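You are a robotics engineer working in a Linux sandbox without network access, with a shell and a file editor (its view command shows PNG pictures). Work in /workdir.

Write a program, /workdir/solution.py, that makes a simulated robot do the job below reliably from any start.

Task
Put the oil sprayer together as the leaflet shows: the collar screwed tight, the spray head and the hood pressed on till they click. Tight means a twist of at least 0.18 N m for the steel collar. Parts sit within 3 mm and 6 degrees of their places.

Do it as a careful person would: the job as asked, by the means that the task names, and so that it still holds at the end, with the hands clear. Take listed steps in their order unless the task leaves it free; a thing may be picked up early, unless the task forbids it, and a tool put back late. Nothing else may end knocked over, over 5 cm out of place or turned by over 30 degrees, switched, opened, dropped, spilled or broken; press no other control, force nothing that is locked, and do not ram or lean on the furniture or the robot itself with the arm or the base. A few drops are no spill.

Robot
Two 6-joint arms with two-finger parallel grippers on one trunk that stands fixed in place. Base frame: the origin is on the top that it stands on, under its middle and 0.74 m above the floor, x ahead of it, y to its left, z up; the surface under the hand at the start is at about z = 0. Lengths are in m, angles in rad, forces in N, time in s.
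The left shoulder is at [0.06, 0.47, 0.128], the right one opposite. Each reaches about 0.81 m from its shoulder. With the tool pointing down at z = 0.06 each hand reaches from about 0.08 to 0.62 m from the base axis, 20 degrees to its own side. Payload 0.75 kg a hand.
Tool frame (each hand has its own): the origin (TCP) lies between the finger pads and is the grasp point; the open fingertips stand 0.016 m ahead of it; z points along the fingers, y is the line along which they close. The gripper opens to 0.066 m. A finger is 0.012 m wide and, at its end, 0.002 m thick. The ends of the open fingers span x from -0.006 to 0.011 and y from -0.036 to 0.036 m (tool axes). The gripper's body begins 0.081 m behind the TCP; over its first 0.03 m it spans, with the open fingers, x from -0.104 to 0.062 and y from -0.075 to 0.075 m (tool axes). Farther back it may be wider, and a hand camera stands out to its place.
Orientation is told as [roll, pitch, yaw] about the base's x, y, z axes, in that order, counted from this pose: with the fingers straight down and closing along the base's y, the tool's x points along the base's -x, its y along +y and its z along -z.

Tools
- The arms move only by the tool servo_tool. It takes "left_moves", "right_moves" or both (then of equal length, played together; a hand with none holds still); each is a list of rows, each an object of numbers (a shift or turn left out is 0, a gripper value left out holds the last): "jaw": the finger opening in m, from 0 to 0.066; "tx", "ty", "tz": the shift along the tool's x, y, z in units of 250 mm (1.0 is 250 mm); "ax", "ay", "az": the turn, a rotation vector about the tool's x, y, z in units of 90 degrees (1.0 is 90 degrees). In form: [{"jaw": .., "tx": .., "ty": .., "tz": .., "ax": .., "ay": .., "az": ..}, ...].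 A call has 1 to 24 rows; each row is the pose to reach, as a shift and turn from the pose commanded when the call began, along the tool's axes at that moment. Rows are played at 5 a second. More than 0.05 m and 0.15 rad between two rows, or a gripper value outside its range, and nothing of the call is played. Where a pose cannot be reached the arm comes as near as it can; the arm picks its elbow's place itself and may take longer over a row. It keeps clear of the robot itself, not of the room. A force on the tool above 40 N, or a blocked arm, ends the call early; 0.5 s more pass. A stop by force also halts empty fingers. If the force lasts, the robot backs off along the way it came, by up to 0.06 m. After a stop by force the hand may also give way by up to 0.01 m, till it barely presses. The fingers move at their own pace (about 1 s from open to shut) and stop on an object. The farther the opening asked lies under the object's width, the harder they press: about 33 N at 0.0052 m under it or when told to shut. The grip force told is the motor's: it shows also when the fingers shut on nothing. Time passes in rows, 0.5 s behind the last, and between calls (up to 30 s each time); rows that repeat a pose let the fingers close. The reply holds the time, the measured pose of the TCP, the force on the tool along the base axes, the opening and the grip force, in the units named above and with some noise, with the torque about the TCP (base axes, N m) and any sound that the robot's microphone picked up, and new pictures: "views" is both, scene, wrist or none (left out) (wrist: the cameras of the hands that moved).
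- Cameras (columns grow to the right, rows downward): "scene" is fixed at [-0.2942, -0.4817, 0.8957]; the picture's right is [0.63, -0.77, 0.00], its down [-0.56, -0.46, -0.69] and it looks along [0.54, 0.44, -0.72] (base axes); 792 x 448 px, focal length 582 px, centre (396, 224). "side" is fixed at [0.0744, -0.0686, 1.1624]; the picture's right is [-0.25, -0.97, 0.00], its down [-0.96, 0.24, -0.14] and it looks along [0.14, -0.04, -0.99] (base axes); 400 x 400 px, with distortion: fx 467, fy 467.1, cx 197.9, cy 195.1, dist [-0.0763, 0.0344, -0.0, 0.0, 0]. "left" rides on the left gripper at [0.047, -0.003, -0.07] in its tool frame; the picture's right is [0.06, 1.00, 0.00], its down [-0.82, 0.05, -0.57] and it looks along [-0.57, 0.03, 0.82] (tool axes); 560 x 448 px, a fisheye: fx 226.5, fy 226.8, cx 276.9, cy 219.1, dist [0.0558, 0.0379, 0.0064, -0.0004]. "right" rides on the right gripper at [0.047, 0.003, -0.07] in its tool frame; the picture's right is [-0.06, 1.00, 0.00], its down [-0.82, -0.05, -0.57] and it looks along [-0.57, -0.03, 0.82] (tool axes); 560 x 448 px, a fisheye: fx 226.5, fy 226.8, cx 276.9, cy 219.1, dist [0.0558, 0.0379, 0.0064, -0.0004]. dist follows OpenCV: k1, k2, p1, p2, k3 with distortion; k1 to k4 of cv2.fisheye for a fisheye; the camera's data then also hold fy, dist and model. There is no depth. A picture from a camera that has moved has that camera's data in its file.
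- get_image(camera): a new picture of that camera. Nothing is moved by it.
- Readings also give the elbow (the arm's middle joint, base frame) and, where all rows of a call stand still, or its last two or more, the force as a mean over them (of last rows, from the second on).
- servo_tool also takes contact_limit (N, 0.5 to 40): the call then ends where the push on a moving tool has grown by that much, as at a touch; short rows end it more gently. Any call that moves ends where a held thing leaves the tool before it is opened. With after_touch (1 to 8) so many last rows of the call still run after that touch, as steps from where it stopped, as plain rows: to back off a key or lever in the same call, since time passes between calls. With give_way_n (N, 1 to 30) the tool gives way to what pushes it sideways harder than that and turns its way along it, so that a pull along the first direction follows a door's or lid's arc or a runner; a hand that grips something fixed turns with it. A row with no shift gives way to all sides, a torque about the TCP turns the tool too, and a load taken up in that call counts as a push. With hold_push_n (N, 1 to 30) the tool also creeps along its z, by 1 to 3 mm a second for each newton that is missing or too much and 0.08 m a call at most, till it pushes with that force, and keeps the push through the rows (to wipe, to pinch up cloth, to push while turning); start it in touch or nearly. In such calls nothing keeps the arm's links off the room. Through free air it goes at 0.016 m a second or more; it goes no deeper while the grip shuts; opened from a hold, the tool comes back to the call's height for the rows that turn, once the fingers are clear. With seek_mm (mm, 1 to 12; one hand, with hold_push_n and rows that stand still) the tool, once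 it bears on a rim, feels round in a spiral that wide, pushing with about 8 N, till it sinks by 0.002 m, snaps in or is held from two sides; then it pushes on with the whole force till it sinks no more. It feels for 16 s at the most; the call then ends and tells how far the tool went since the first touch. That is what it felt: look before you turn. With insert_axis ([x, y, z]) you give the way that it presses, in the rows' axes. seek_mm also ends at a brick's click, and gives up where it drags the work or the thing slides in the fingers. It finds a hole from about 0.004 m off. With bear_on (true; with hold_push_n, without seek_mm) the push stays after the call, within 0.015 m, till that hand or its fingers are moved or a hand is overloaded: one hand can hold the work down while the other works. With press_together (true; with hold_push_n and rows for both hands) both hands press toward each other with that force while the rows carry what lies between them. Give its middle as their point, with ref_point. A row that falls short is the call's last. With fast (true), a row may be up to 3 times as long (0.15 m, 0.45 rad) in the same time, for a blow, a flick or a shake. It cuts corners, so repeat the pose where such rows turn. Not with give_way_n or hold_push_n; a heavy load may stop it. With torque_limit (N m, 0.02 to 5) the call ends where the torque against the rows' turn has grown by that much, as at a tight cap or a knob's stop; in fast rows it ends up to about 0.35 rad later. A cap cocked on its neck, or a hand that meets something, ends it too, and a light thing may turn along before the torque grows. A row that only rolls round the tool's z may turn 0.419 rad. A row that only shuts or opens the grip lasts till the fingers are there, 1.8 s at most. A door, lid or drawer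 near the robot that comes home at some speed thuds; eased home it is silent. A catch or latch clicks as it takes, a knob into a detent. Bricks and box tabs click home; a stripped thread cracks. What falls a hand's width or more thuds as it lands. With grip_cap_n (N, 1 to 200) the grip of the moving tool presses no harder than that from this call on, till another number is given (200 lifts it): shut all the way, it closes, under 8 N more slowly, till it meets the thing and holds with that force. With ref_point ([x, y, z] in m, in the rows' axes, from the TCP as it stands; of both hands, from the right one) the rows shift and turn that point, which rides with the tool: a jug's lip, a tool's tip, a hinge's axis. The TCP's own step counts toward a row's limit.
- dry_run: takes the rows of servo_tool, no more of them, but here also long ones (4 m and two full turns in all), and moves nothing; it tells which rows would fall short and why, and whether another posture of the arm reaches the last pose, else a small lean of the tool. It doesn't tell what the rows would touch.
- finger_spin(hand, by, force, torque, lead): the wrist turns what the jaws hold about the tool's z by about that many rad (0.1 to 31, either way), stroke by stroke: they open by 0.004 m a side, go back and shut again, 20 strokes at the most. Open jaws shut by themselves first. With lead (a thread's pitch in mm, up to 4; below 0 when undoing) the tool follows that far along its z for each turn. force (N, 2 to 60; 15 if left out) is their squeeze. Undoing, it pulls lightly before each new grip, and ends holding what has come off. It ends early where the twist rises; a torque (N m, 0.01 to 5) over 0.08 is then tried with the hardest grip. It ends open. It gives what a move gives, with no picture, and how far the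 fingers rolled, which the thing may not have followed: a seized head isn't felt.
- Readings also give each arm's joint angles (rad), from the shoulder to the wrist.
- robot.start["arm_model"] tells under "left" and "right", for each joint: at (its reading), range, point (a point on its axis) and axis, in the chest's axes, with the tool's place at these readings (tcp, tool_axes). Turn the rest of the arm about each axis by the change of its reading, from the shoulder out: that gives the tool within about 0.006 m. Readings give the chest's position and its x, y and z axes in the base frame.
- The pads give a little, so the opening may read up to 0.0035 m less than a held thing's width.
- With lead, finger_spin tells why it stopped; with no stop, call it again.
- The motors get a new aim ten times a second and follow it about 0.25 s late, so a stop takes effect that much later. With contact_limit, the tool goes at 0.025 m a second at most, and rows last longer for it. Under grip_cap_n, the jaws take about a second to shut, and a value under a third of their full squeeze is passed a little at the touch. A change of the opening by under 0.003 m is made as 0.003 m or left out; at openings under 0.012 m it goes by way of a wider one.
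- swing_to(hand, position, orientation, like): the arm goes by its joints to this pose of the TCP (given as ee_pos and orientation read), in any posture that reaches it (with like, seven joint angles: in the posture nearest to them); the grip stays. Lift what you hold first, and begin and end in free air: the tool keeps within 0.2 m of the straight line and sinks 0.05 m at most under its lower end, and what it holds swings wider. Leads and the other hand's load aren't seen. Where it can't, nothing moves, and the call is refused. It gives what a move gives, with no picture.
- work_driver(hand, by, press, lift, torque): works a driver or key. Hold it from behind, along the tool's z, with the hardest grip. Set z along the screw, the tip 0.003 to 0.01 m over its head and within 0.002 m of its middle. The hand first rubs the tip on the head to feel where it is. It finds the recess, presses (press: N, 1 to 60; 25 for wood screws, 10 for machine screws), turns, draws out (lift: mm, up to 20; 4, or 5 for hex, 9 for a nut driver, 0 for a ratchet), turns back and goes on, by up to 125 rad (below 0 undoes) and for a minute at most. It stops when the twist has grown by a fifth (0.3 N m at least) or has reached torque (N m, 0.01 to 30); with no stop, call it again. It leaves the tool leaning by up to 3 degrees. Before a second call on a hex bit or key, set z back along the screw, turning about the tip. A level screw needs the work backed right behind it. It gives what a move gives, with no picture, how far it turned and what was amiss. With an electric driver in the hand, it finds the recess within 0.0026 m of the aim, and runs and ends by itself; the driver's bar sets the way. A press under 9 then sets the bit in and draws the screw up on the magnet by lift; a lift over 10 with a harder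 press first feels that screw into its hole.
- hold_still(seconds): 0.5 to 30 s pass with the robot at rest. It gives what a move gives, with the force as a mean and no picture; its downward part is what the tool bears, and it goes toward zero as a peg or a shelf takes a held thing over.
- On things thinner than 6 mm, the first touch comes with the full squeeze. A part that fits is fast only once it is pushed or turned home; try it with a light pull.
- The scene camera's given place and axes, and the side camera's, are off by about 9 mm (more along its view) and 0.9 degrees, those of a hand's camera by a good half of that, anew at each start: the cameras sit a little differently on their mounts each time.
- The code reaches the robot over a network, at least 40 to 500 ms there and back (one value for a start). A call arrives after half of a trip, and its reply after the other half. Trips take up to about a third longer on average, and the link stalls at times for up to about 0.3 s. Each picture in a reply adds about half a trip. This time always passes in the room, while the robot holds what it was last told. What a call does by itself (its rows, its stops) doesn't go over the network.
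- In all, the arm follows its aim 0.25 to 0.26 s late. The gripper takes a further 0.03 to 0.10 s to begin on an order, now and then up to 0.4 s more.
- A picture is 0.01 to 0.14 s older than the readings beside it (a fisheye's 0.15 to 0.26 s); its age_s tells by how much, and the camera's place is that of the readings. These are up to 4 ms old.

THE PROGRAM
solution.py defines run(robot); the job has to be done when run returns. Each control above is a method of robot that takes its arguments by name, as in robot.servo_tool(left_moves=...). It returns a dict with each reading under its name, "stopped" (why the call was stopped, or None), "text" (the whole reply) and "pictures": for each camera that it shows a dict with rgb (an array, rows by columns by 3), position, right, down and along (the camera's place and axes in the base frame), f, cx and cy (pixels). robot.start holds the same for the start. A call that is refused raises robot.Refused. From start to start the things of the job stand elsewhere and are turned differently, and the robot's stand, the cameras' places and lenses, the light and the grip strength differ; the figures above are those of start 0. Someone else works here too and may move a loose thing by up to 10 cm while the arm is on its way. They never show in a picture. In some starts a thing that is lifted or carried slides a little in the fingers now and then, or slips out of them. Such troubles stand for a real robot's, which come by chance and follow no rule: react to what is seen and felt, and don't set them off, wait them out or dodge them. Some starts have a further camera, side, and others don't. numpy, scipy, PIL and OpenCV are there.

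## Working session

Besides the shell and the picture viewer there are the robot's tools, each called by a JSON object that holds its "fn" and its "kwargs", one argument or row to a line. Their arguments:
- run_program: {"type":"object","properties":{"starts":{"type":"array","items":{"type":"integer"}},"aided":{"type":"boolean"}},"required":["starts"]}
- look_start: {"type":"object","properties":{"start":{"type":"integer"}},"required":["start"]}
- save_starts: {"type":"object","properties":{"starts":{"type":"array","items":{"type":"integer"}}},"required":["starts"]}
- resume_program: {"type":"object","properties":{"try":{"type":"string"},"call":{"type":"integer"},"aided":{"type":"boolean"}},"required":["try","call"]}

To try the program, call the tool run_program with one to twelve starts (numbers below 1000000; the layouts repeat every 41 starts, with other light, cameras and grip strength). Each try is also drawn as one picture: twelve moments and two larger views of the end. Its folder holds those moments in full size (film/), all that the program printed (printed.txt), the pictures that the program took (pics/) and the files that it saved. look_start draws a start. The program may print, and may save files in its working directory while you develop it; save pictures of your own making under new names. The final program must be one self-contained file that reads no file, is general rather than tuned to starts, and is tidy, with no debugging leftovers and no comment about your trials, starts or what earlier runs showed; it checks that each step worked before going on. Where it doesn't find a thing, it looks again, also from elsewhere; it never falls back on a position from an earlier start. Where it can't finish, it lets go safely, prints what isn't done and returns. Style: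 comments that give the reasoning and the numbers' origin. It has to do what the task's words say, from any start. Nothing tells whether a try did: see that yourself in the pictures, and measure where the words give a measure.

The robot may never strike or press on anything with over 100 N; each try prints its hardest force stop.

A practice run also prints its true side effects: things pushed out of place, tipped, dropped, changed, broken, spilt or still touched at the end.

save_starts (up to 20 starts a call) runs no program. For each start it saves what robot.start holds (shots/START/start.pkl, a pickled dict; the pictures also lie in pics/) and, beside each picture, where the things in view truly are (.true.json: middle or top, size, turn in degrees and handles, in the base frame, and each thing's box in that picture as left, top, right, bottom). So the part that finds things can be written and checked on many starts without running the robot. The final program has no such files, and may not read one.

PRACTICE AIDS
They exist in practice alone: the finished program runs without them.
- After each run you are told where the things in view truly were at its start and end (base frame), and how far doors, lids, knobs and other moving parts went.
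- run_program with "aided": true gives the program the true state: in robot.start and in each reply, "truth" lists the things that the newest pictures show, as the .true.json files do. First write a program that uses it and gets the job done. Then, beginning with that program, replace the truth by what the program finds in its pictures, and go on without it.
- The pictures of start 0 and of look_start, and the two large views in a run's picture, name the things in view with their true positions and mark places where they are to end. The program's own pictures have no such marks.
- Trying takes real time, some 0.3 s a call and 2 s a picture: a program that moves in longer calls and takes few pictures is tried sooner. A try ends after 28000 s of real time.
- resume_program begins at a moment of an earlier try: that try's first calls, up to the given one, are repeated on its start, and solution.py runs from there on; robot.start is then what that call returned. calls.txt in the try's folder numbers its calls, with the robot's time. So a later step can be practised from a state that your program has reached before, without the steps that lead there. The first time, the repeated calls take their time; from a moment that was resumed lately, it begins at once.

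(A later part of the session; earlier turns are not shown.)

```bash
cd /workdir && cat src/20_view.py src/30_shapes.py
```

```text
# ---------------------------------------------------------------- the hand cameras

# A finger's cross sections, measured with the other hand's camera: z, from x, to x, and
# from and to y outward of the pad (tool axes, m).
FINGER = [(0.016, -0.001, 0.008, (0.0, 0.002)), (0.0, -0.007, 0.0115, (0.001, 0.009)),
          (-0.028, -0.018, 0.018, (0.003, 0.022)), (-0.042, -0.023, 0.028, (0.004, 0.026)),
          (-0.056, -0.022, 0.025, (0.005, 0.027)), (-0.075, -0.02, 0.02, (0.004, 0.027))]
LENS_CIRCLE = 265      # pixels; the picture is black from 282 on


class View:
    """A hand camera's picture, with the arm's readings at that moment."""

    def __init__(self, arm, picture):
        self.arm, self.rgb, self.gap, self.q = arm, picture["rgb"], arm.gap, arm.q
        self.focal = np.array([picture["f"], picture.get("fy", picture["f"])])
        self.middle = np.array([picture["cx"], picture["cy"]])
        self.dist = picture["dist"]
        self.torque = arm.weight_torque(self.q)
        place, axes = arm.as_read
        given = np.array([picture["right"], picture["down"], picture["along"]]).T
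        self.given_mount = axes.T @ (picture["position"] - place), axes.T @ given
        if arm.mount is not None:
            self.locate()

    def locate(self, errors=None):
        """Sets the true pose of tool and camera from the arm's calibration."""
        arm = self.arm
        e = arm.errors if errors is None else errors
        self.tcp, self.tool = arm.pose(self.q, arm.slip(self.torque, e))
        self.centre = self.tcp + self.tool @ (arm.mount[0] + e[6:9])
        self.axes = self.tool @ turn(e[9:12]) @ arm.mount[1]

    def bend(self, angle):
        """The fisheye's radius in focal lengths for a ray this far off its axis."""
        k, a2 = self.dist, angle * angle
        return angle * (1 + a2 * (k[0] + a2 * (k[1] + a2 * (k[2] + a2 * k[3]))))

    def project(self, points):
        local = (points - self.centre) @ self.axes
        out = np.hypot(local[..., 0], local[..., 1]) + 1e-12
        scale = self.bend(np.minimum(np.arctan2(out, local[..., 2]), 1.6)) / out
        return self.middle + self.focal * local[..., :2] * scale[..., None]

    @cached_property
    def slopes(self):
        """The slopes of the colours' logarithms, per pixel along rows and columns."""
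        image = np.log(cv2.GaussianBlur(self.rgb.astype(np.float32), (0, 0), 0.6) + 30)
        return cv2.Scharr(image, -1, 1, 0) / 32, cv2.Scharr(image, -1, 0, 1) / 32

    @cached_property
    def free(self):
        """Mask of the pixels that are inside the lens's circle and not hidden by a finger."""
        rows, columns = np.indices(self.rgb.shape[:2])
        mask = (np.hypot(columns - self.middle[0], rows - self.middle[1]) < LENS_CIRCLE).astype(np.uint8)
        for side in (1, -1):
            corners = np.array([[[x, side * (y + self.gap / 2), z] for x in xs for y in ys] for z, *xs, ys in FINGER])
            for near, far in zip(corners, corners[1:]):
                pixels = self.project(self.tcp + np.linspace(near, far, 4).reshape(-1, 3) @ self.tool.T)
                cv2.fillConvexPoly(mask, cv2.convexHull(np.int32(pixels)), 0)
        return cv2.erode(mask, np.ones((7, 7), np.uint8), borderValue=0).astype(np.float32)

    def rays(self, pixels):
        """Unit rays in the camera's own axes."""
        flat = (pixels - self.middle) / self.focal
        angles = np.linspace(0, 1.6, 400)
        angle = np.interp(norm(flat), self.bend(angles), angles)[..., None]
        return np.concatenate([unit(flat) * np.sin(angle), np.cos(angle)], -1)


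# The spread to expect of Arm.errors: joints 2 to 3 degrees, the camera's mount 4 mm and
# half a degree (the maker's figures), and a give of a few mrad per N m.
ERROR_SPREAD = np.array([0.04] * 6 + [0.004] * 3 + [0.007] * 3 + [0.001, 0.002, 0.004])


def matches(views):
    """SIFT matches between all pairs of views: view numbers, rays and a weight."""
    sift = cv2.SIFT_create(1500, contrastThreshold=0.01, enable_precise_upscale=True)
    found = []
    for view in views:
        grey = cv2.cvtColor(view.rgb, cv2.COLOR_RGB2GRAY)
        points, codes = sift.detectAndCompute(grey, (cv2.blur(grey, (9, 9)) > 60).astype(np.uint8))
        pixels = np.array([p.pt for p in points])
        found.append((pixels, view.rays(pixels), np.sqrt(codes / codes.sum(1, keepdims=True)),
                      np.array([p.size for p in points])))
    pairs = []
    for i, (pixels, rays, codes, sizes) in enumerate(found):
        for j, (pixels_j, rays_j, codes_j, sizes_j) in enumerate(found[:i]):
            if norm(views[i].tcp - views[j].tcp) + norm(views[i].centre - views[j].centre) < 0.04:
                continue
            alike = codes @ codes_j.T
            each, best = np.arange(len(codes)), alike.argmax(1)
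            top, mutual = alike[each, best], alike.argmax(0)[best] == each
            alike[each, best] = 0
            # Lowe's ratio test; what stays put in the picture is a finger.
            good = mutual & (1 - top < 0.5 * (1 - alike.max(1))) & (norm(pixels - pixels_j[best]) > 12)
            weight = 1 / np.sqrt(1 + (sizes ** 2 + sizes_j[best] ** 2) / 64)
            pairs.append((np.full(good.sum(), i), np.full(good.sum(), j), rays[good], rays_j[best[good]], weight[good]))
    return [np.concatenate(column) for column in zip(*pairs)]


def calibrate(arms, views):
    """Finds both arms' errors: those with which matched rays meet. Returns the matched points."""
    for arm in arms:
        shifts, turns = zip(*[view.given_mount for view in views if view.arm is arm])
        arm.mount = np.mean(shifts, 0), Rotation.from_matrix(turns).mean().as_matrix()
    for view in views:
        view.locate()
    first, second, rays_1, rays_2, weight = matches(views)

    def lines(x):
        for view in views:
            view.locate(x.reshape(2, -1)[arms.index(view.arm)] * ERROR_SPREAD)
        centres, axes = np.array([v.centre for v in views]), np.array([v.axes for v in views])
        return (centres[first], np.einsum("nij,nj->ni", axes[first], rays_1),
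                centres[second], np.einsum("nij,nj->ni", axes[second], rays_2))

    def misses(x):
        """By how many pixels each pair of rays fails to meet."""
        c1, r1, c2, r2 = lines(x)
        n1, n2 = cross(c1 - c2, r1), cross(c1 - c2, r2)
        return views[0].focal[0] * weight * dot(n1, r2) / np.sqrt(dot(n1, n1) + dot(n2, n2) + 1e-6)

    x = np.zeros(2 * len(ERROR_SPREAD))
    for scale in (24, 16, 8, 4, 2, 1, 1):      # pixels: 6 degrees are 24
        miss = misses(x)
        slope = np.array([(misses(x + 1e-3 * e) - miss) / 1e-3 for e in np.eye(len(x))])
        step = np.zeros(len(x))
        for _ in range(8):
            trust = 1 / (1 + ((miss + step @ slope) / scale) ** 2) ** 2 / scale ** 2
            step = -np.linalg.solve((slope * trust) @ slope.T + np.eye(len(x)), (slope * trust) @ miss + x)
        x = x + step
    for arm, errors in zip(arms, x.reshape(2, -1)):
        arm.errors = errors * ERROR_SPREAD
    good = np.abs(misses(x)) < 1.5
    c1, r1, c2, r2 = (part[good] for part in lines(x))
    across = cross(r1, r2)
    depth = dot(cross(c2 - c1, r2), across) / dot(across, across)
    return (c1 + depth[:, None] * r1)[(depth > 0.05) & (norm(across) > 0.15)]


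# ---------------------------------------------------------------- the things' shapes

BOARD_TOP = 0.012


class Lathe:
    """A turned part. Its own z runs up its axis from the middle of its foot."""

    def __init__(self, name, profile, rings=(), slope=0.0, glass=False):
        """profile: its outside as (height, radius) in mm, from the foot up; rings: further
        circles that show, such as a bore's rim; slope: of its axis when it lies (rad)."""
        self.part, self.name, self.slope, self.glass = self, name, slope, glass
        self.profile = np.array(profile) / 1000
        self.rings = np.array(list(rings) if glass else list(profile) + list(rings)) / 1000
        self.walls = np.array([np.r_[a, b] for a, b in zip(self.profile, self.profile[1:]) if b[0] > a[0]])
        self.length, self.radius = self.profile.max(0)

    def distance(self, points):
        """From points to the part's outside; below 0 within it."""
        low, r_low, high, r_high = self.walls.T[:, :, None]
        height = np.clip(points[:, 2], low, high)
        out = norm(points[:, :2]) - r_low - (r_high - r_low) * (height - low) / (high - low)
        return np.where(height == points[:, 2], out, np.hypot(np.maximum(out, 0), points[:, 2] - height)).min(0)

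    def meets(self, eye, points, reach=1.0):
        """Which rays from the eye through the points enter the part, within `reach` of their length."""
        low, r_low, high, r_high = self.walls.T[:, :, None]
        way = points - eye
        ends = (np.array([low + 0.0002, high - 0.0002]) - eye[2]) / (way[:, 2] + 1e-9)
        first, last = np.maximum(ends.min(0), 0), np.minimum(ends.max(0), reach)
        nearest = np.clip(-(way[:, :2] @ eye[:2]) / (dot(way[:, :2], way[:, :2]) + 1e-12), first, last)
        at = eye + nearest[..., None] * way
        radius = r_low + (r_high - r_low) * (at[..., 2] - low) / (high - low)
        return ((first < last) & (norm(at[..., :2]) < radius - 0.0003)).any(0)

    def outline(self, eye, step):
        """The edges seen from the eye: points, the edges' directions, and on which side of
        each the part lies (1 or -1; 0 for an edge within the silhouette)."""
        points, along = [], []
        bearing = np.arctan2(eye[1], eye[0])
        for height, radius in self.rings:
            angle = bearing + np.linspace(0, 2 * np.pi, 2 * int(np.pi * radius / step) + 4, endpoint=False)
            points.append(np.c_[radius * np.cos(angle), radius * np.sin(angle), np.full(len(angle), height)])
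            along.append(np.c_[-np.sin(angle), np.cos(angle), 0 * angle])
        for low, r_low, high, r_high in self.walls:
            cosine = (r_low + (eye[2] - low) * (r_high - r_low) / (high - low)) / (norm(eye[:2]) + 1e-9)
            for angle in bearing + np.arccos(cosine) * np.array([1, -1]) if abs(cosine) < 1 else ():
                a, b = (np.array([r * np.cos(angle), r * np.sin(angle), h]) for h, r in ((low, r_low), (high, r_high)))
                count = int(norm(cross(b - a, unit(a - eye))) / step)
                points.append(a + (np.arange(count)[:, None] + 0.5) / max(count, 1) * (b - a))
                along.append(np.tile(unit(b - a), (count, 1)))
        points, along = np.concatenate(points), np.concatenate(along)
        if not self.glass:
            seen = ~self.meets(eye, points)
            points, along = points[seen], along[seen]
        aside = 0.001 * unit(cross(along, points - eye))
        return points, along, 1.0 * self.meets(eye, points + aside, 9) - self.meets(eye, points - aside, 9)


class Stack:
    """The bottle with the parts that are on it, each with the height of its foot."""

    def __init__(self, seats):
        self.part, self.name, self.seats = BOTTLE, BOTTLE.name, {BOTTLE: 0.0, **seats}
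        self.length = max(seat + part.length for part, seat in self.seats.items())

    def distance(self, points):
        return np.min([part.distance(points - seat * UP) for part, seat in self.seats.items()], 0)

    def meets(self, eye, points, reach=1.0, but=None):
        return np.any([part.meets(eye - seat * UP, points - seat * UP, reach) & (part is not but) & (not part.glass)
                       for part, seat in self.seats.items()], 0)

    def outline(self, eye, step):
        edges = []
        for part, seat in self.seats.items():
            points, along, inside = part.outline(eye - seat * UP, step)
            seen = ~self.meets(eye, points + seat * UP, but=part)
            edges.append((points[seen] + seat * UP, along[seen], inside[seen]))
        return [np.concatenate(column) for column in zip(*edges)]


class Fingers:
    """A hand's two fingers, as something that hides a part from the other hand's camera."""

    def __init__(self, gap):
        self.gap = gap

    def meets(self, eye, points):
        at = points + np.arange(0, 0.06, 0.001)[:, None, None] * unit(eye - points)
        z, x0, x1, y0, y1 = np.array([(z, x0, x1, *ys) for z, x0, x1, ys in FINGER[::-1]]).T
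        x0, x1, y0, y1 = (np.interp(at[..., 2], z, edge) for edge in (x0, x1, y0, y1))
        out = np.abs(at[..., 1]) - self.gap / 2
        return ((at[..., 2] < z[-1] + 0.001) & (at[..., 0] > x0 - 0.001) & (at[..., 0] < x1 + 0.001)
                & (out > y0) & (out < y1 + 0.001)).any(0)


class Slab:
    """The flat top of the board or the block, with its holes. Its own y is its long way."""

    def __init__(self, name, width, depth, height, corner=0.0, holes=(), pale=0):
        """corner: radius of its corners; pale: 1 if it is paler than what lies round it."""
        self.name, self.half, self.length = name, np.array([width, depth]) / 2, height
        self.corner, self.holes, self.pale = corner, holes, pale

    def distance(self, points):
        out = np.c_[np.abs(points[:, :2]) - self.half, points[:, 2] - self.length]
        return norm(np.maximum(out, 0)) + np.minimum(out.max(1), 0)

    def outline(self, eye, step):
        points, along = [], []
        for k in range(4):
            out, long = self.half[::(-1) ** k]
            run = np.linspace(-1, 1, int(long / step)) * (long - self.corner)
            points.append(np.c_[0 * run + out, run, 0 * run + self.length] @ rz(k * np.pi / 2).T)
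            along.append(np.tile(rz(k * np.pi / 2)[:, 1], (len(run), 1)))
        for y, radius in self.holes:
            angle = np.linspace(0, 2 * np.pi, int(6 * radius / step) + 4, endpoint=False)
            points.append(np.c_[radius * np.cos(angle), y + radius * np.sin(angle), 0 * angle + self.length])
            along.append(np.c_[-np.sin(angle), np.cos(angle), 0 * angle])
        points = np.concatenate(points)
        return points, np.concatenate(along), np.full(len(points), self.pale)


# Measured in side views of each part held before a hand camera.
BOTTLE = Lathe("bottle", [(0, 26), (83, 26), (96, 17), (112, 17)],
               [(112, 16.5), (112, 14), (101, 17.5), (3, 23.3)], glass=True)
FILTER = Lathe("filter tube", [(0, 12), (92, 12), (92, 16.5), (94, 16.5)], [(93.5, 9.6)], slope=0.05)
PUMP = Lathe("pump", [(0, 2.5), (50, 2.5), (50, 3.5), (56, 8.2), (87, 8.2), (87, 16), (89.5, 16), (89.5, 8),
                      (105, 8), (105, 3.7), (117, 3.7)], slope=0.157)
COLLAR = Lathe("collar", [(0, 22), (20.5, 21.5), (20.5, 14.5), (29, 14.2)], [(29, 10.2), (0, 18.5)])
HEAD = Lathe("spray head", [(0, 10), (19, 9.8)], [(0, 4)])
HOOD = Lathe("hood", [(0, 19), (38.5, 19), (40.5, 17.5)], [(0, 15.2)])
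PARTS = [BOTTLE, FILTER, PUMP, COLLAR, HEAD, HOOD]
# Heights of a part's foot over the bottle's foot, from side views: where it first can touch
# what is there, where it comes to rest by its weight, and where it is home.
ENTRY = {FILTER: 0.112, PUMP: 0.114, COLLAR: 0.144, HEAD: 0.144, HOOD: 0.155}
REST = {FILTER: 0.02, PUMP: 0.027, COLLAR: 0.1045, HEAD: 0.143, HOOD: 0.124}
HOME = {FILTER: 0.02, PUMP: 0.027, COLLAR: 0.0985, HEAD: 0.1355, HOOD: 0.1195}
BOARD = Slab("board", 0.28, 0.56, BOARD_TOP, corner=0.02, pale=1)
BLOCK = Slab("drying block", 0.06, 0.15, 0.04, holes=[(-0.04, 0.013), (0.04, 0.0035)])


class Placed:
    """A shape somewhere: its origin and its axes, in the base frame or in a tool's."""

    def __init__(self, shape, origin, axes, quality=0.0):
        self.shape, self.origin, self.axes, self.quality = shape, np.array(origin, float), axes, quality
        self.axis = axes[:, 2]

    def at(self, height):
        return self.origin + height * self.axis

    @property
    def middle(self):
        return self.at(self.shape.length / 2)

    def moved(self, shift):
        return Placed(self.shape, self.origin + shift, self.axes, self.quality)

    def distance(self, points):
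        return self.shape.distance(self.local(points))

    def local(self, points):
        return (points - self.origin) @ self.axes

    def carried(self, place, axes):
        """From a tool's frame to the base frame, the tool being at this pose."""
        return Placed(self.shape, place + axes @ self.origin, axes @ self.axes, self.quality)

    def gripped(self, place, axes):
        """From the base frame to that of a tool at this pose."""
        return self.carried(-axes.T @ place, axes.T)


STANDING, LYING, INVERTED = "standing", "lying", "upside down"


def resting(shape, way, spot, yaw=0.0):
    """A shape at rest with its middle over a spot (x, y, height of what it rests on)."""
    tilt, lift = 0.0 if way == STANDING else np.pi, shape.length / 2
    if way == LYING:
        tilt = np.pi / 2 - shape.part.slope
        height, radius = shape.part.profile.T
        lift = (radius * np.sin(tilt) + (shape.length / 2 - height) * np.cos(tilt)).max()
    axes = rz(yaw) @ ry(tilt)
    return Placed(shape, spot + lift * UP - shape.length / 2 * axes[:, 2], axes)
```

```bash
cd /workdir && cat src/35_fit.py src/40_search.py src/50_bench.py
```

```text
# ---------------------------------------------------------------- fitting shapes to pictures

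def sample(image, pixels):
    pixels = pixels.astype(np.float32)
    return cv2.remap(image, pixels[..., 0], pixels[..., 1], cv2.INTER_LINEAR)


def evidence(thing, view, reach, others=()):
    """Looks across each edge of a thing, `reach` pixels to either side, in half pixels.
    Returns the edges' points, how a shift of each moves it across in the picture (pixels
    per m), and the evidence for an edge at each offset: about 1 at a clear one, 0 on average."""
    eye = thing.local(view.centre)
    distance = norm(view.centre - thing.middle)
    points, along, inside = thing.shape.outline(eye, max(3 * distance / view.focal[0], 0.001))
    points, along = thing.origin + points @ thing.axes.T, along @ thing.axes.T
    pixels = view.project(points)
    seen = sample(view.free, pixels[None])[0] > 0.99
    for other in others:
        seen &= ~other.shape.meets(other.local(view.centre), other.local(points))
    if seen.sum() < 4:
        return None
    points, along, inside, pixels = points[seen], along[seen], inside[seen], pixels[seen]
    jacobian = (view.project(points[:, None] + 1e-5 * np.eye(3)) - pixels[:, None]) / 1e-5
    tangent = unit(np.einsum("ni,nij->nj", along, jacobian))
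    normal = tangent[:, ::-1] * [1, -1]
    across = np.einsum("nij,nj->ni", jacobian, normal)
    inside = inside * np.sign(dot(across, cross(along, points - view.centre)))
    line = pixels[:, None] + np.arange(-2 * reach, 2 * reach + 1)[:, None] / 2 * normal[:, None]
    du, dv = sample(view.slopes[0], line), sample(view.slopes[1], line)
    step = du * normal[:, None, :1] + dv * normal[:, None, 1:]
    slant = du * tangent[:, None, :1] + dv * tangent[:, None, 1:]

    def peaks(value, rest):
        """Scaled by the greatest within 2 pixels, so that faint edges count like strong ones."""
        return value / (cv2.dilate(np.abs(value), np.ones((1, 9), np.uint8)) + rest)

    # The floors are the slopes that grain of wood and of the picture reach.
    found = peaks(dot(step, step), 4 * dot(slant, slant) + 0.02 ** 2)
    # All parts are bluer than wood, which tells their silhouettes from their shadows' edges.
    before_wood = unit(points - view.centre)[:, 2] < -0.4
    found += 0.5 * (inside * before_wood)[:, None] * peaks(step[..., 2] - step[..., 0], 0.015)
    free = sample(view.free, line)
    found = free * (found - (found * free).sum(1, keepdims=True) / free.sum(1, keepdims=True))
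    return points, across, found


def fit(thing, views, spread, pivot, others=(), blur=0.5, rounds=2):
    """Moves a thing so that its edges meet those in the views. Each row of `spread` is a
    way in which it may be off, at one standard deviation: a shift, then a turn about the
    pivot. The result's quality is the mean evidence along its edges."""
    random = np.random.default_rng(0)
    start, x, width = thing, np.zeros(len(spread)), 1.5
    for _ in range(rounds):
        slopes, tables = [], []
        scale = max(view.focal[0] / norm(view.centre - pivot) for view in views)
        size = norm(spread[:, :3]) + norm(spread[:, 3:]) * norm(thing.origin - pivot)
        reach = int(np.clip(2 * width * scale * size.max(), 7, 40))
        for view in views:
            seen = evidence(thing, view, reach, others)
            if seen:
                points, across, found = seen
                slopes.append(np.c_[across, cross(points - pivot, across)] @ spread.T)
                tables.append(found)
        if not tables:
            return Placed(thing.shape, thing.origin, thing.axes, 0.0)
        slopes, table = 2 * np.concatenate(slopes), np.concatenate(tables).astype(np.float32)
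        rows = np.arange(len(table), dtype=np.float32)[:, None]

        def gain(tries, table):
            columns = (slopes @ (tries - x).T + 2 * reach).astype(np.float32)
            return cv2.remap(table, columns, rows + 0 * columns, cv2.INTER_LINEAR).mean(0)

        # The cross-entropy method: the best tries of each batch shape the next one, and
        # the evidence is blurred as much as the tries lie apart.
        best, root = x, width * np.eye(len(x))
        for count in (600, 300, 150, 100, 100, 100):
            tries = best + np.r_[np.zeros((1, len(x))), random.normal(size=(count, len(x)))] @ root.T
            apart = np.sqrt(((slopes @ root) ** 2).sum(1).mean()) * count ** (-1 / len(x))
            gains = gain(tries, cv2.GaussianBlur(table, (0, 1), np.hypot(2 * blur, apart)))
            order = np.argsort(0.004 * dot(tries, tries) - gains)
            best, elite = tries[order[:3]].mean(0), tries[order[:12]] - tries[order[0]]
            root = np.linalg.cholesky(0.8 * elite.T @ elite / 12 + 0.05 * root @ root.T)
        quality = gain(best[None], cv2.GaussianBlur(table, (0, 1), 2 * blur))[0] * len(table) / (len(table) + 15)
        x, width = best, 0.3 * width
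        shift, swing = x @ spread[:, :3], turn(x @ spread[:, 3:])
        thing = Placed(start.shape, pivot + shift + swing @ (start.origin - pivot), swing @ start.axes, quality)
    return thing


def freedom(shifts=(), turns=()):
    """A spread for fit() from shifts and turns, each a vector as long as its deviation."""
    return np.array([np.r_[s, 0, 0, 0] for s in shifts] + [np.r_[0, 0, 0, t] for t in turns])


# ---------------------------------------------------------------- searching the table

CELL = 0.003
GRID = np.stack(np.meshgrid(np.arange(-0.06, 0.6, CELL), np.arange(-0.48, 0.48, CELL), indexing="ij"), -1)


class Chart:
    """The edges in several views, laid over each other on level planes. Only what truly
    lies at a plane's height falls on the same cells in all of them."""

    PIXELS, SPAN = 480, 3.0       # each view is redrawn as if looking straight down, 56 degrees to a side

    def __init__(self, views):
        self.views, self.planes = views, {}
        self.fields = [self.field(view) for view in views]

    def field(self, view):
        """Per pixel: the edge's direction as a doubled angle, the way to the bluer side, and a weight."""
        ticks = ((np.arange(self.PIXELS // 4) + 0.5) * 4 / self.PIXELS - 0.5) * self.SPAN
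        rays = np.stack(np.broadcast_arrays(ticks[:, None], ticks[None], -1.0), -1)
        pixels = cv2.resize(view.project(view.centre + rays), (self.PIXELS, self.PIXELS))
        image = np.log(cv2.GaussianBlur(sample(view.rgb, pixels).astype(np.float32), (0, 0), 0.7) + 30)
        dx, dy = cv2.Scharr(image, -1, 0, 1) / 32, cv2.Scharr(image, -1, 1, 0) / 32
        xx, yy, xy = dot(dx, dx), dot(dy, dy), dot(dx, dy)
        blue = np.dstack([dx[..., 2] - dx[..., 0], dy[..., 2] - dy[..., 0]])
        weight = cv2.erode(sample(view.free, pixels), np.ones((3, 3))) * cv2.resize(norm(rays) ** -3, pixels.shape[:2])
        return np.float32(np.dstack([np.dstack([xx - yy, 2 * xy]) / (xx + yy + 0.03 ** 2)[..., None],
                                     blue / (norm(blue) + 0.02)[..., None]]) * weight[..., None]), np.float32(weight)

    def plane(self, height):
        level = round(height / 0.004)
        if level not in self.planes:
            total, weights = 0, 0.3
            for view, (field, weight) in zip(self.views, self.fields):
                scale = self.PIXELS / self.SPAN / max(view.centre[2] - level * 0.004, 0.03)
                row, column = (GRID[0, 0] - view.centre[:2]) * scale + self.PIXELS / 2 - 0.5
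                warp = np.array([[CELL * scale, 0, column], [0, CELL * scale, row]])
                how = dict(dsize=GRID.shape[1::-1], flags=cv2.INTER_LINEAR | cv2.WARP_INVERSE_MAP)
                total = total + cv2.warpAffine(cv2.blur(field, (3, 3)), warp, **how)
                weights = weights + cv2.warpAffine(weight, warp, **how)
            self.planes[level] = np.ascontiguousarray((total / weights[..., None]).transpose(2, 0, 1))
        return self.planes[level]

    def match(self, thing):
        """How well the outline of a thing at x = y = 0, seen from above, suits each cell."""
        eye = np.array([0.0, 0.001, 0.3])
        size = max(getattr(thing.shape, "half", [0.0]))
        points, along, inside = thing.shape.outline(thing.local(eye), 0.005 + size / 15)
        points, along = thing.origin + points @ thing.axes.T, along @ thing.axes.T
        level = np.abs(along[:, 2]) < 0.6
        score = np.zeros(GRID.shape[:2], np.float32)
        for point, (x, y), side in zip(points[level], unit(along[level, :2]), inside[level]):
            kernel = np.float32([y * y - x * x, -2 * x * y, -side * y, side * x])
            i, j = np.round(point[:2] / CELL).astype(int)
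            score += np.roll(np.tensordot(kernel, self.plane(point[2]), 1), (-i, -j), (0, 1))
        return score / level.sum()

    def peaks(self, things, allowed, count):
        """The best places for any of these things, 2 cm or more apart."""
        scores = np.array([self.match(thing) for thing in things])
        best, found = np.where(allowed, scores.max(0), -1), []
        for _ in range(count):
            cell = np.unravel_index(best.argmax(), best.shape)
            if best[cell] > 0:
                thing = things[scores[:, cell[0], cell[1]].argmax()]
                found.append(Placed(thing.shape, thing.origin + np.r_[GRID[cell], 0], thing.axes, best[cell]))
            best[norm(GRID - GRID[cell]) < 0.02] = -1
        return found


def nearest_views(views, point, count=8):
    merit = [sample(view.free, view.project(point)[None, None])[0, 0] / norm(view.centre - point) for view in views]
    return [views[k] for k in np.argsort(merit)[::-1][:count] if merit[k] > 0]


# ---------------------------------------------------------------- what stands where

# Poses from which a hand looks over the table: x, y to its own side, z, yaw toward the
# other side, lean, and a tip sideways. They move every joint, as the calibration needs.
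SURVEY = [(0.22, 0.30, 0.24, 0.0, 0.0, 0.0), (0.24, 0.18, 0.20, -0.6, 0.5, 0.3), (0.26, 0.20, 0.20, 0.0, 0.5, 0.4),
          (0.27, 0.03, 0.21, 0.1, -0.1, -0.1), (0.27, 0.10, 0.20, 0.7, 0.4, 0.0), (0.24, 0.30, 0.21, 0.9, -0.5, 0.0),
          (0.26, 0.10, 0.20, 1.6, 0.5, 0.0), (0.20, 0.04, 0.24, 2.1, 0.0, 0.0), (0.28, -0.02, 0.20, 2.7, 0.5, 0.0),
          (0.29, 0.23, 0.20, 3.2, 0.5, -0.3)]
EASY = np.array([0, 0, 0, 0, 1.5, 0])      # picks the posture with the wrist bent down
# The ways in which each part is looked for, with a weight that favours the usual one.
# An upside-down head or hood has the outline of a standing one.
WAYS = {BOTTLE: {STANDING: 1.0}, FILTER: {STANDING: 1.0, LYING: 0.8}, PUMP: {LYING: 1.0, STANDING: 1.0},
        COLLAR: {STANDING: 1.0, INVERTED: 0.7, LYING: 0.7}, HEAD: {STANDING: 1.0, LYING: 0.8},
        HOOD: {STANDING: 1.0, LYING: 0.8}}
LEAFLET_SLOPE = 0.58      # it leans back by 30 degrees


def survey_angles(arm, shift):
    """The readings for the survey's poses, each moved by `shift`."""
    angles = [arm.solve(np.array([x, y * arm.side, z]) + shift, attitude(-arm.side * yaw, lean) @ rx(arm.side * tip), EASY)
              for x, y, z, yaw, lean, tip in SURVEY]
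    return [q for q in angles if q is not None]


def way_of(thing):
    return LYING if abs(thing.axis[2]) < 0.5 else STANDING if thing.axis[2] > 0 else INVERTED


def hollow(thing, views):
    """How much darker the middle of a cap's foot is than its rim, less the same at its top
    (as logarithms): above 0 if the opening is where the model has it."""
    angle = np.linspace(0, 2 * np.pi, 12, endpoint=False)
    ring = np.c_[np.cos(angle), np.sin(angle), 0 * angle] @ thing.axes.T
    bore, rim = thing.shape.rings[-1, 1], thing.shape.radius
    votes = [0.0]
    for view in views:
        for height, side in ((0, 1), (thing.shape.length, -1)):
            centre = thing.at(height)
            pixels = view.project(centre + np.array([0.4 * bore, (bore + rim) / 2])[:, None, None] * ring)
            if -side * unit(view.centre - centre) @ thing.axis > 0.35 and sample(view.free, pixels).min() > 0:
                inner, outer = np.log(np.median(sample(view.rgb, pixels).mean(-1), 1) + 10)
                votes.append(side * (outer - inner - 0.2))
    return np.sum(votes)


class Bench:
    """The things on the table, as last seen."""

    def __init__(self, rig):
        self.rig, self.things, self.leaflet = rig, {}, None

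    def find_furniture(self, views, points):
        """Finds board, leaflet and block, and levels the frame by the board."""
        anywhere = np.ones(GRID.shape[:2], bool)
        board = Chart(views).peaks([Placed(BOARD, np.zeros(3), rz(yaw)) for yaw in np.arange(-0.3, 0.31, 0.02)], anywhere, 1)[0]
        board = fit(board, views, freedom(np.diag([0.004, 0.004, 0.003]), np.diag([0.01, 0.01, 0.015])), board.origin)
        if board.quality < 0.3:
            raise Trouble("the board was not found")
        self.rig.level = turn(cross(board.axis, UP))
        self.rig.lift = board.origin * [1, 1, 0] - self.rig.level @ board.origin
        self.things[BOARD] = board.carried(self.rig.lift, self.rig.level)
        for view in views:
            view.locate()
        # The leaflet's print gives hundreds of matched points on one sloping plane.
        x, y, z = (points @ self.rig.level.T + self.rig.lift).T
        above = (z > 0.03) & (z < 0.26) & (x > 0.3) & (np.abs(y) < 0.4)
        planes = [(np.sum(np.abs(feet - foot) < 0.005), foot, slant) for slant in np.linspace(-0.2, 0.2, 11)
                  for feet in [(x - LEAFLET_SLOPE * z - slant * y)[above]] for foot in np.arange(0.25, 0.7, 0.003)]
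        self.leaflet = max(planes)[1:]
        chart = Chart(views)
        block = chart.peaks([Placed(BLOCK, BOARD_TOP * UP, rz(yaw)) for yaw in np.arange(0, 2 * np.pi, 0.1)], anywhere, 1)[0]
        self.things[BLOCK] = fit(block, nearest_views(views, block.middle),
                                 freedom(np.diag([0.004, 0.004, 0.001]), [0.06 * UP]), block.origin)

    def floor(self, spots):
        """The height of the table or the board under these spots."""
        spots = np.asarray(spots)[..., :2]
        board = self.things[BOARD]
        return BOARD_TOP * (np.abs((spots - board.origin[:2]) @ board.axes[:2, :2]) < BOARD.half).all(-1)

    def room(self, balls, without=(), ground=True):
        """The gap between each ball (x, y, z, radius) and the nearest thing."""
        points = balls[:, :3]
        x, y, z = points.T
        foot, slant = self.leaflet
        # The mast stands at the origin and leans back from 0.2 m up.
        gaps = [(foot + slant * y + LEAFLET_SLOPE * z - x) / np.hypot(1, LEAFLET_SLOPE),
                np.hypot(x + 0.3 * np.maximum(z - 0.2, 0), y) - 0.055]
        gaps += [thing.distance(points) for shape, thing in self.things.items() if shape not in (BOARD, *without)]
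        if ground:
            gaps += [z, self.things[BOARD].distance(points)]
        return np.min(gaps, 0) - balls[:, 3]

    def screens(self, part):
        """The other parts that may hide this one."""
        return [thing for shape, thing in self.things.items() if shape in PARTS[1:] and shape is not part]

    def refit(self, thing, views, doubt=0.003):
        """Fits a part that rests on something."""
        turns = [30 * doubt * UP, 0.03 * thing.axes[:, 1]] if way_of(thing) == LYING else []
        thing = fit(thing, nearest_views(views, thing.middle), freedom(np.diag([doubt, doubt, 0.001]), turns),
                    thing.middle, self.screens(thing.shape.part))
        # A cap looks alike from both ends but for its opening.
        if thing.shape in (HEAD, HOOD) and hollow(thing, views) < 0:
            thing = Placed(thing.shape, thing.at(thing.shape.length), thing.axes @ ry(np.pi), thing.quality)
        return thing

    def search(self, shape, chart):
        """The best match for a shape in all the ways in which it can rest, and its merit."""
        part = shape.part
        cells = np.c_[GRID.reshape(-1, 2), np.full((GRID.size // 2, 2), [0.03, 0.0])]
        allowed = (self.room(cells, (part, BLOCK), ground=False) > 0).reshape(GRID.shape[:2])
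        for arm in self.rig.arms:
            allowed &= norm(GRID - arm.shoulder[:2]) > 0.15
        found = []
        for way, prior in WAYS[part].items():
            yaws = np.arange(0, 2 * np.pi, min(0.015 / part.length, 0.4)) if way == LYING else [0.0]
            for level in (0.0, BOARD_TOP):
                for guess in chart.peaks([resting(shape, way, level * UP, yaw) for yaw in yaws],
                                         allowed & (self.floor(GRID) == level), 2):
                    thing = self.refit(guess, chart.views)
                    found.append((prior * thing.quality * guess.quality, thing))
        merit, thing = max(found, key=lambda pair: pair[0], default=(0.0, None))
        return thing, merit
```

```bash
cd /workdir && cat build.py dev/rec.py dev/main.py dev/off.py dev/lay41.py dev/b8.py dev/b9.py
```

```text
"""python3 build.py [run:call] [tail.py ...]: concatenates src/ (and dev tails) into solution.py; no arguments: the final program"""
import glob,sys
t=''.join(open(f).read() for f in sorted(glob.glob('/workdir/src/*.py')))
open('/workdir/dev/prog.py','w').write(t)
args=sys.argv[1:]
if args:
    rp=None
    if ':' in args[0]: a,b=args.pop(0).split(':'); rp=(a,int(b))
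    t+=f'\nREPLAY={rp!r}\n'
else: t=''.join(l for l in t.splitlines(True) if not l.rstrip().endswith('#dev'))
for a in args: t+='\n'+open(a).read()
open('/workdir/solution.py','w').write(t.rstrip('\n')+'\n')
compile(t,'s','exec')

import pickle, traceback, sys, time, os, glob
np.set_printoptions(precision=4,suppress=True,linewidth=200)
class Rec:
    def __init__(s,robot):
        s.robot=robot; s.start=robot.start; s.Refused=robot.Refused; s.f=open('out.txt','w'); s.t=time.time(); s.old=[]
        if REPLAY:
            s.old=pickle.load(open(glob.glob('/workdir/runs/'+REPLAY[0]+'*/log.pkl')[0],'rb'))[:REPLAY[1]+1]; s.start=s.old[0][2]
        s.log=[('start',{},s.start)]
    def __getattr__(s,n):
        def f(**k):
            if len(s.log)<len(s.old):
                n0,k,r=s.old[len(s.log)]
                assert n0==n,('replay differs',len(s.log),n0,n)
            else:
                try: r=getattr(s.robot,n)(**k)
                except s.Refused as e: say('   REFUSED',n,e); raise
            s.log.append((n,k,r))
            extra=''
            more={x:r[x] for x in r if not x.startswith(('left_','right_','chest','left joints','right joints')) and x not in('stopped','text','time_s','pictures','taken','truth')}
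            if r.get('stopped') or extra or more: say('   #%d %s stopped=%s %s %s'%(len(s.log)-1,n,r.get('stopped'),extra,more))
            return r
        return f
    def skip(s,rig):
        s.log=list(s.old); rig.reply=[r for n,k,r in s.log if 'left_ee_pos' in r][-1]
        for a in rig.arms: a.read()
    def save(s): pickle.dump(s.log,open('log.pkl','wb')); say('real time',round(time.time()-s.t))
REC=None
def say(*a): print('[%d]'%(len(REC.log)-1) if REC else '',*a,file=REC.f if REC else sys.stdout,flush=True)
def recorded(fn):
    def run(robot):
        global REC
        REC=Rec(robot)
        try: fn(REC)
        except Exception: say(traceback.format_exc()); print('EXC',traceback.format_exc()[-300:])
        finally: REC.save()
    return run

SHAPES={p.name:p for p in PARTS+[BOARD,BLOCK]}
def _pl(x): return None if x is None else ({p.name:h for p,h in x.shape.seats.items()} if isinstance(x.shape,Stack) else x.shape.name,x.origin,x.axes,x.quality)
def _unpl(d): return None if d is None else Placed(Stack({SHAPES[n]:h for n,h in d[0].items()}) if isinstance(d[0],dict) else SHAPES[d[0]],*d[1:])
STATES={}
def dump(J):
    r=J.rig; STATES[len(REC.log)-1]=dict(arms=[(a.errors,a.mount,a.way,_pl(a.load)) for a in r.arms],level=r.level,lift=r.lift,leaflet=J.leaflet,things={s.name:_pl(t) for s,t in J.things.items()},extra=dict(seats={p.name:h for p,h in J.seats.items()},todo=[p.name for p in J.todo],turned=J.turned,outs=[a.way_out for a in r.arms]))
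    pickle.dump(STATES,open('states.pkl','wb'))
def undump(J,d):
    r=J.rig
    for a,(e,m,w,l) in zip(r.arms,d['arms']): a.errors,a.mount,a.way,a.load=e,m,w,_unpl(l)
    r.level,r.lift,J.leaflet=d['level'],d['lift'],d['leaflet']; J.things={SHAPES[n]:_unpl(t) for n,t in d['things'].items()}
    e=d['extra']; J.seats={SHAPES[n]:h for n,h in e['seats'].items()}; J.todo=[SHAPES[n] for n in e['todo']]; J.turned=e['turned']
    for a,o in zip(r.arms,e['outs']): a.way_out=o
def restore(J):
    S=pickle.load(open(glob.glob('/workdir/runs/'+REPLAY[0]+'*/states.pkl')[0],'rb')); STATES.update({k:v for k,v in S.items() if k<=REPLAY[1]})
    undump(J,S[max(k for k in S if k<=REPLAY[1])]); REC.skip(J.rig)

NOTES=[]
def note(tag,part,seen,was,views=None,others=()):
    say(tag,part.name,'q %.2f'%seen.quality,np.round((seen.origin-was.origin)*1000,1),'tilt %.1f'%np.degrees(norm(cross(seen.axis,was.axis))))
    NOTES.append((len(REC.log)-1,tag,part.name,_pl(seen),_pl(was),[(o.shape.gap,o.origin,o.axes) if isinstance(o.shape,Fingers) else _pl(o) for o in others],len(views or [])))
    pickle.dump(NOTES,open('notes.pkl','wb'))
def st(arm,tag=''):
    p,R=arm.pose(); say(tag,arm.name,'p',np.round(p*1000,1),'gap',round(arm.gap*1000,1))
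run=recorded(run)
import sys,pickle,json,glob,os,re
sys.path.insert(0,'/workdir/dev'); sys.path.insert(0,'/workdir')
from prog import *
import prog; prog.say=print; prog.note=prog.st=prog.dump=lambda *a,**k:None
from PIL import Image
np.set_printoptions(precision=4,suppress=True,linewidth=200)
class Fake:
    def __init__(s,start): s.start=start
def truth(start):
    d={}
    for f in glob.glob(f'/workdir/shots/{start if start<60 else start%41}/pics/*.true.json'):
        for t in json.load(open(f))['things']: d[t['name'].split()[-1]]=t
    return d
def load(run,ncal=20,cal=True,cache=True):
    if not run.startswith('/'): run=glob.glob(f'/workdir/runs/{run}*')[0]
    log=pickle.load(open(run+'/log.pkl','rb'))
    if isinstance(log[0],dict): log=[('x',{},r) for r in log]
    if 'arm_model' not in log[0][2]: log.insert(0,('start',{},pickle.load(open('/workdir/shots/'+run.split('start')[-1]+'/start.pkl','rb'))))
    rig=Rig(Fake(log[0][2])); views=[]
    for k,(n,kw,r) in enumerate(log[1:],1):
        if 'left_ee_pos' in r:
            rig.reply=r
            for a in rig.arms: a.read()
        for a in rig.arms:
            if a.name in r.get('pictures',{}):
                v=View(a,r['pictures'][a.name]); v.k=k; v.both=[(b.q.copy(),b.gap) for b in rig.arms]; views.append(v)
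    pts=None
    if cal:
        f=run+'/cal.pkl'
        if cache and os.path.exists(f):
            st,pts=pickle.load(open(f,'rb'))
            for a,s in zip(rig.arms,st): a.errors,a.mount=s
        else:
            pts=calibrate(rig.arms,views[:ncal]); pickle.dump(([(a.errors,a.mount) for a in rig.arms],pts),open(f,'wb'))
        for v in views: v.locate()
    rig.log=log; rig.start=int(run.split('start')[-1]); rig.dir=run
    return rig,views,pts
def circle(c,r,axis=UP,n=48):
    axis=unit(np.asarray(axis,float)); a=unit(cross(axis,np.array([0.3,0.9,0.1]))); b=cross(axis,a); t=np.linspace(0,2*np.pi,n+1)[:,None]
    return np.asarray(c)+r*(a*np.cos(t)+b*np.sin(t))
def crop(view,pt,half,size=300,curves=(),gain=1.0):
    """crop of +-half px about the projection of pt with curves drawn"""
    c=view.project(np.asarray(pt,float)); s=size/(2*half)
    M=np.array([[s,0,size/2-0.5-s*c[0]],[0,s,size/2-0.5-s*c[1]]])
    im=cv2.warpAffine(view.rgb,M,(size,size),flags=cv2.INTER_CUBIC)
    if gain!=1: im=np.clip(im*float(gain),0,255).astype('u1')
    cols=[(255,0,0),(0,0,255),(0,200,0),(255,0,255),(0,200,200)]
    for k,cu in enumerate(curves):
        p=view.project(cu)*s+M[:,2]
        for x in p: cv2.circle(im,(int(x[0]*16),int(x[1]*16)),10,cols[k%5],-1,cv2.LINE_AA,4)
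    return im
def show(ims,cols,out='/workdir/v.png',labels=None):
    from mont import mont
    mont([Image.fromarray(i) for i in ims],out,cols,labels)
def rect(view,o,ex,ey,xr,yr,s=4,step=10,gain=1.0,gamma=1.0,curves=()):
    """picture on the plane o+x*ex+y*ey (mm ranges), s px per mm"""
    x=np.arange(xr[0]*s,xr[1]*s)/s; y=np.arange(yr[0]*s,yr[1]*s)/s
    P=view.project(o+x[None,:,None]/1000*ex+y[:,None,None]/1000*ey).astype('f4')
    im=cv2.remap(view.rgb,P[...,0],P[...,1],cv2.INTER_CUBIC)
    im=np.clip(255*(im/255.*gain)**gamma,0,255).astype('u1')
    if step:
        for gx in range(int(np.ceil(xr[0]/step))*step,int(xr[1]),step):
            cv2.putText(im,str(gx),(int((gx-xr[0])*s)-8,im.shape[0]-4),0,0.33,(255,255,0))
            for gy in range(int(np.ceil(yr[0]/step))*step,int(yr[1]),step):
                cv2.circle(im,(int((gx-xr[0])*s),int((gy-yr[0])*s)),1,(255,0,0) if gx and gy else (0,255,255),-1)
        for gy in range(int(np.ceil(yr[0]/step))*step,int(yr[1]),step): cv2.putText(im,str(gy),(0,int((gy-yr[0])*s)+3),0,0.33,(255,255,0))
    return im
def other_pose(rig,v):
    i=1-rig.arms.index(v.arm); return rig.arms[i].pose(v.both[i][0])
NAMES=dict(bottle=BOTTLE,tube=FILTER,pump=PUMP,collar=COLLAR,head=HEAD,hood=HOOD)
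def true_pose(t,part):
    c=np.array(t['centre']); tilt=t['tilt']
    if part is PUMP and tilt>45: return [resting(part,LYING,np.r_[c[:2],0.012],np.radians(t['yaw'])+k*np.pi/2) for k in range(4)]
    axes=ry(np.pi if tilt>135 else 0)
    return [Placed(part,c-part.length/2*axes[:,2],axes)]
def best_views(views,p,n=8):
    sc=[sample(v.free,v.project(p)[None,None])[0,0]/norm(v.centre-p) for v in views]
    return [views[i] for i in np.argsort(sc)[::-1][:n] if sc[i]>0]
def outline_pts(th,v,step=0.002):
    p,a,ins=th.shape.outline(th.local(v.centre),step); p=th.origin+p@th.axes.T
    return [p[ins!=0],p[ins==0]]
def draw(th,v,size=200,half=None):
    L=getattr(th.shape,'length',0.15); c=th.at(L/2) if hasattr(th.shape,'length') else th.origin
    d=norm(c-v.centre); half=half or 227*(0.55*np.hypot(L,2*getattr(th.shape,'radius',0.03))+0.006)/d
    return crop(v,c,half,size,outline_pts(th,v,half*d/227/14))
SURV=[0,1,6,9,10,14,15,26,27,28,34,38]
def surv(s): return load(f'/workdir/runs/010_start{s}')
from off import *
import time
def bench(s):
    rig=Rig(Fake(pickle.load(open('/workdir/shots/0/start.pkl','rb')))); T=truth(s); B=Job(rig)
    for a in rig.arms: a.q=parked(a); a.mount=(np.array([0.047,0,-0.07]),np.eye(3))
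    if 'board' in T: b=np.array(T['board']['centre'])
    elif 'block' in T: b=np.array(T['block']['centre'])-[0,0.17,0]
    else: b=np.array({17:[0.26,-0.1,0],29:[0.26,-0.1,0],34:[0.26,-0.1,0]}[s])
    b[2]=0; B.things[BOARD]=Placed(BOARD,b,np.eye(3)); B.leaflet=(b[0]+0.158,0.0)
    B.things[BLOCK]=Placed(BLOCK,b+[0,0.17,0.012],np.eye(3))
    for n,part in NAMES.items():
        th=true_pose(T[n],part); B.things[part]=th[3] if len(th)>1 else th[0]
    B.things[BOTTLE].shape=Stack({})
    return B

def sim(s):
    B=bench(s); t0=time.time(); o=[]
    def move(c):
        th=c.held.carried(c.put.place,c.put.axes); way=way_of(th); B.things[th.shape.part]=resting(th.shape,way,np.r_[th.middle[:2],0.012],np.arctan2(th.axis[1],th.axis[0])*(way==LYING)); o.append('mv %.1f h%d'%(c.cost,c.grip.height*1000))
    B.move=move; prog.say=lambda *a:None
    B.place_bottle(); o.append('%.2f %.2f'%tuple(B.things[BOTTLE].origin[:2]))
    for part in PARTS[1:]:
        p=B.mounting(B.things[part])
        for _ in range(3):
            cost,first=B.detour(part) if p.cost>6 else (np.inf,None)
            if cost<p.cost: move(first); p=B.mounting(B.things[part])
        o.append('%s %.1f'%(part.name[:2],p.cost)+(' %s h%d a%d'%(p.arm.name[0],p.grip.height*1000,round(np.degrees(np.arctan2(-p.held.axis[0],-p.held.axis[2])))) if p.arm else '')); del B.things[part]
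        B.set_seat(part,REST[part])
        if part is COLLAR: o.append('scr %.1f'%B.screwing().cost)
    print(s,*o,round(time.time()-t0),sep='|',flush=True)
if __name__=='__main__':
    for s in range(int(sys.argv[1]),41,2): sim(s)
from lay41 import *
for s in map(int,sys.argv[1:]):
    B=bench(s); print({p.name:np.round(t.middle[:2],3).tolist() for p,t in B.things.items()},B.leaflet)
    for spot in B.free_spots(BOTTLE,BOTTLE.radius,6):
        c=B.carry(B.things[BOTTLE],resting(Stack({}),STANDING,spot))
        old=dict(B.things); B.things[BOTTLE]=resting(Stack({}),STANDING,spot)
        for p in (FILTER,PUMP,COLLAR): del B.things[p]
        print(spot,c.cost,B.screwing().cost,[round(B.over_bottle(a,0.118).cost,1) for a in B.rig.arms]); B.things=old
from lay41 import *
J=bench(18); foot=np.array([0.21,0.02,0.012]); J.things[BOTTLE]=resting(Stack({}),STANDING,foot); rig=J.rig
for p in (FILTER,PUMP,COLLAR): del J.things[p]
for arm in rig.arms:
    w=rig.other(arm); s=J.over_bottle(arm,0.118); low=arm.solve(s[1]-0.006*UP,s[2],s[3]); print(arm.name,low)
    others=np.concatenate([arm_balls(arm,low+[0,0,0,0,0,r],0.056,True) for r in np.linspace(-1.2,1.2,7)]); print(J.room(others,[BOTTLE]).min()); others[:,3]-=0.005
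    for lean,z in ((-1.3, 0.056), (-1.4, 0.066), (-1.48, 0.073)):
        o=[]
        for yaw in np.arange(-0.8,1.21,0.2)*w.side-w.side*1.2:
            R=attitude(yaw,lean); p=foot+z*UP-0.004*R[:,2]; q=w.solve(p,R,EASY,0.1); top=w.solve(p-0.06*R[:,2],R,EASY,0.1)
            if q is None or top is None: o.append('      -       '); continue
            b=arm_balls(w,q,OPEN); o.append('%4.0f%4.0f%4.0f|'%(1000*min(J.room(b,[BOTTLE],False).min(),J.room(arm_balls(w,top,OPEN),[BOTTLE],False).min()),1000*(b[:,2]-b[:,3]-0.012).min(),1000*apart(arm_balls(w,q,OPEN,True),others)))
        print(lean,*o)
for s in (20,25,30,3,12):
    B=bench(s); print(s,{p.name[:4]:np.round(t.middle[:2],3).tolist() for p,t in B.things.items()},B.leaflet[0],B.things[PUMP].origin,B.things[PUMP].at(0.117))
```

```bash
cd /workdir && sed -i 's/for lean,z in .*/for lean,z in ((-1.3, 0.056), (-1.4, 0.06), (-1.48, 0.068), (-1.48, 0.073),(-1.52,0.072),(-1.3,0.05)):/' dev/b9.py && python3 build.py dev/rec.py dev/main.py && cd dev && python3 b9.py 2>&1 | head -20
```

```text
left [-1.249   0.4231  1.2935  0.      1.425   0.0341]
0.06533068046324805
-1.3    1  12  -9|    7  12  -7|    9  12 -11|   14  12 -12|   22  12 -11|   22  12 -12|    1  12 -11|  -20  12 -12|  -41  12 -11|  -80  12 -12|  -82  12 -11|
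-1.4    0   6   2|    5   6   1|    4   6   0|   10   6  -1|   20   6   0|   21   6  -1|    1   6   0|  -21   6  -1|  -42   6   0|  -81   6  -1|  -83   6   0|
-1.48    4   7   5|    2   7   4|    2   7   5|    8   7   4|   18   7   5|   25   7   4|    0   7   5|  -22   7   4|  -42   7   8|  -82   7   8|  -84   7   9|
-1.48    9  12   0|    4  12  -1|    4  12   0|    9  12  -1|   19  12   0|   30  12  -1|    0  12   0|  -22  12  -1|  -42  12   3|  -82  12   8|  -84  12   8|
-1.52    6   7   7|    1   7   6|    0   7   7|    6   7   6|   16   7   7|       -           0   7   7|  -22   7   6|  -42   7  10|  -82   7  12|  -84   7  12|
-1.3   -2   6  -9|    5   6  -7|    7   6 -11|   13   6 -12|   16   6 -11|   16   6 -12|    1   6 -11|  -20   6 -12|  -41   6 -11|  -80   6 -12|  -82   6 -11|
right [1.2737 0.5733 1.045  0.     1.5234 0.0737]
0.07326372402229789
-1.3   -2  12  -7|    1  12  -9|    8  12 -12|   19  12 -11|   31  12 -12|   34  12 -11|   28  12 -12|   -0  12 -11|  -20  12 -12|  -43  12 -11|  -82  12 -12|
-1.4   -5   6   1|    0   6   2|    7   6  -0|   16   6  -0|   30   6  -0|       -          29   6  -0|   -1   6  -0|  -22   6  -0|  -44   6  -0|  -83   6  -0|
-1.48   -6   7   4|    4   7   5|    9   7   4|       -          31   7   4|       -          29   7   4|   -1   7   5|  -23   7   8|  -44   7   8|  -84   7   8|
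-1.48   -6  12  -1|    9  12   0|   12  12  -1|       -          32  12  -1|       -          29  12  -1|   -1  12   0|  -23  12   6|  -44  12   8|  -84  12   8|
-1.52   -7   7   6|    6   7   7|       -              -          31   7   6|       -          29   7   6|   -1   7   7|  -23   7  12|  -44   7  12|  -84   7  12|
-1.3   -5   6  -7|   -1   6  -9|    6   6 -12|   15   6 -11|   30   6 -12|   33   6 -11|   28   6 -12|   -0   6 -11|  -20   6 -12|  -43   6 -11|  -82   6 -12|
20 {'boar': [0.308, 0.05], 'dryi': [0.308, 0.22], 'bott': [0.261, -0.009], 'filt': [0.308, 0.175], 'pump': [0.344, 0.295], 'coll': [0.407, 0.074], 'spra': [0.18, -0.093], 'hood': [0.339, 0.071]} 0.46599999999999997 [0.348  0.3526 0.0145] [0.34   0.2374 0.0328]
25 {'boar': [0.258, 0.0], 'dryi': [0.258, 0.17], 'bott': [0.215, -0.097], 'filt': [0.335, 0.203], 'pump': [0.326, 0.156], 'coll': [0.35, 0.072], 'spra': [0.131, -0.089], 'hood': [0.326, -0.201]} 0.41600000000000004 [0.3575 0.2045 0.0145] [0.2945 0.1075 0.0328]
30 {'boar': [0.343, -0.029], 'dryi': [0.343, 0.141], 'bott': [0.313, -0.228], 'filt': [0.403, -0.038], 'pump': [0.339, 0.046], 'coll': [0.445, 0.094], 'spra': [0.227, 0.095], 'hood': [0.361, -0.151]} 0.501 [0.2813 0.048  0.0145] [0.3967 0.044  0.0328]
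3 {'boar': [0.246, 0.053], 'dryi': [0.246, 0.223], 'bott': [0.213, 0.005], 'filt': [0.317, 0.032], 'pump': [0.303, 0.241], 'coll': [0.365, 0.123], 'spra': [0.174, -0.137], 'hood': [0.262, -0.172]} 0.404 [0.303  0.2988 0.0145] [0.303  0.1832 0.0328]
```

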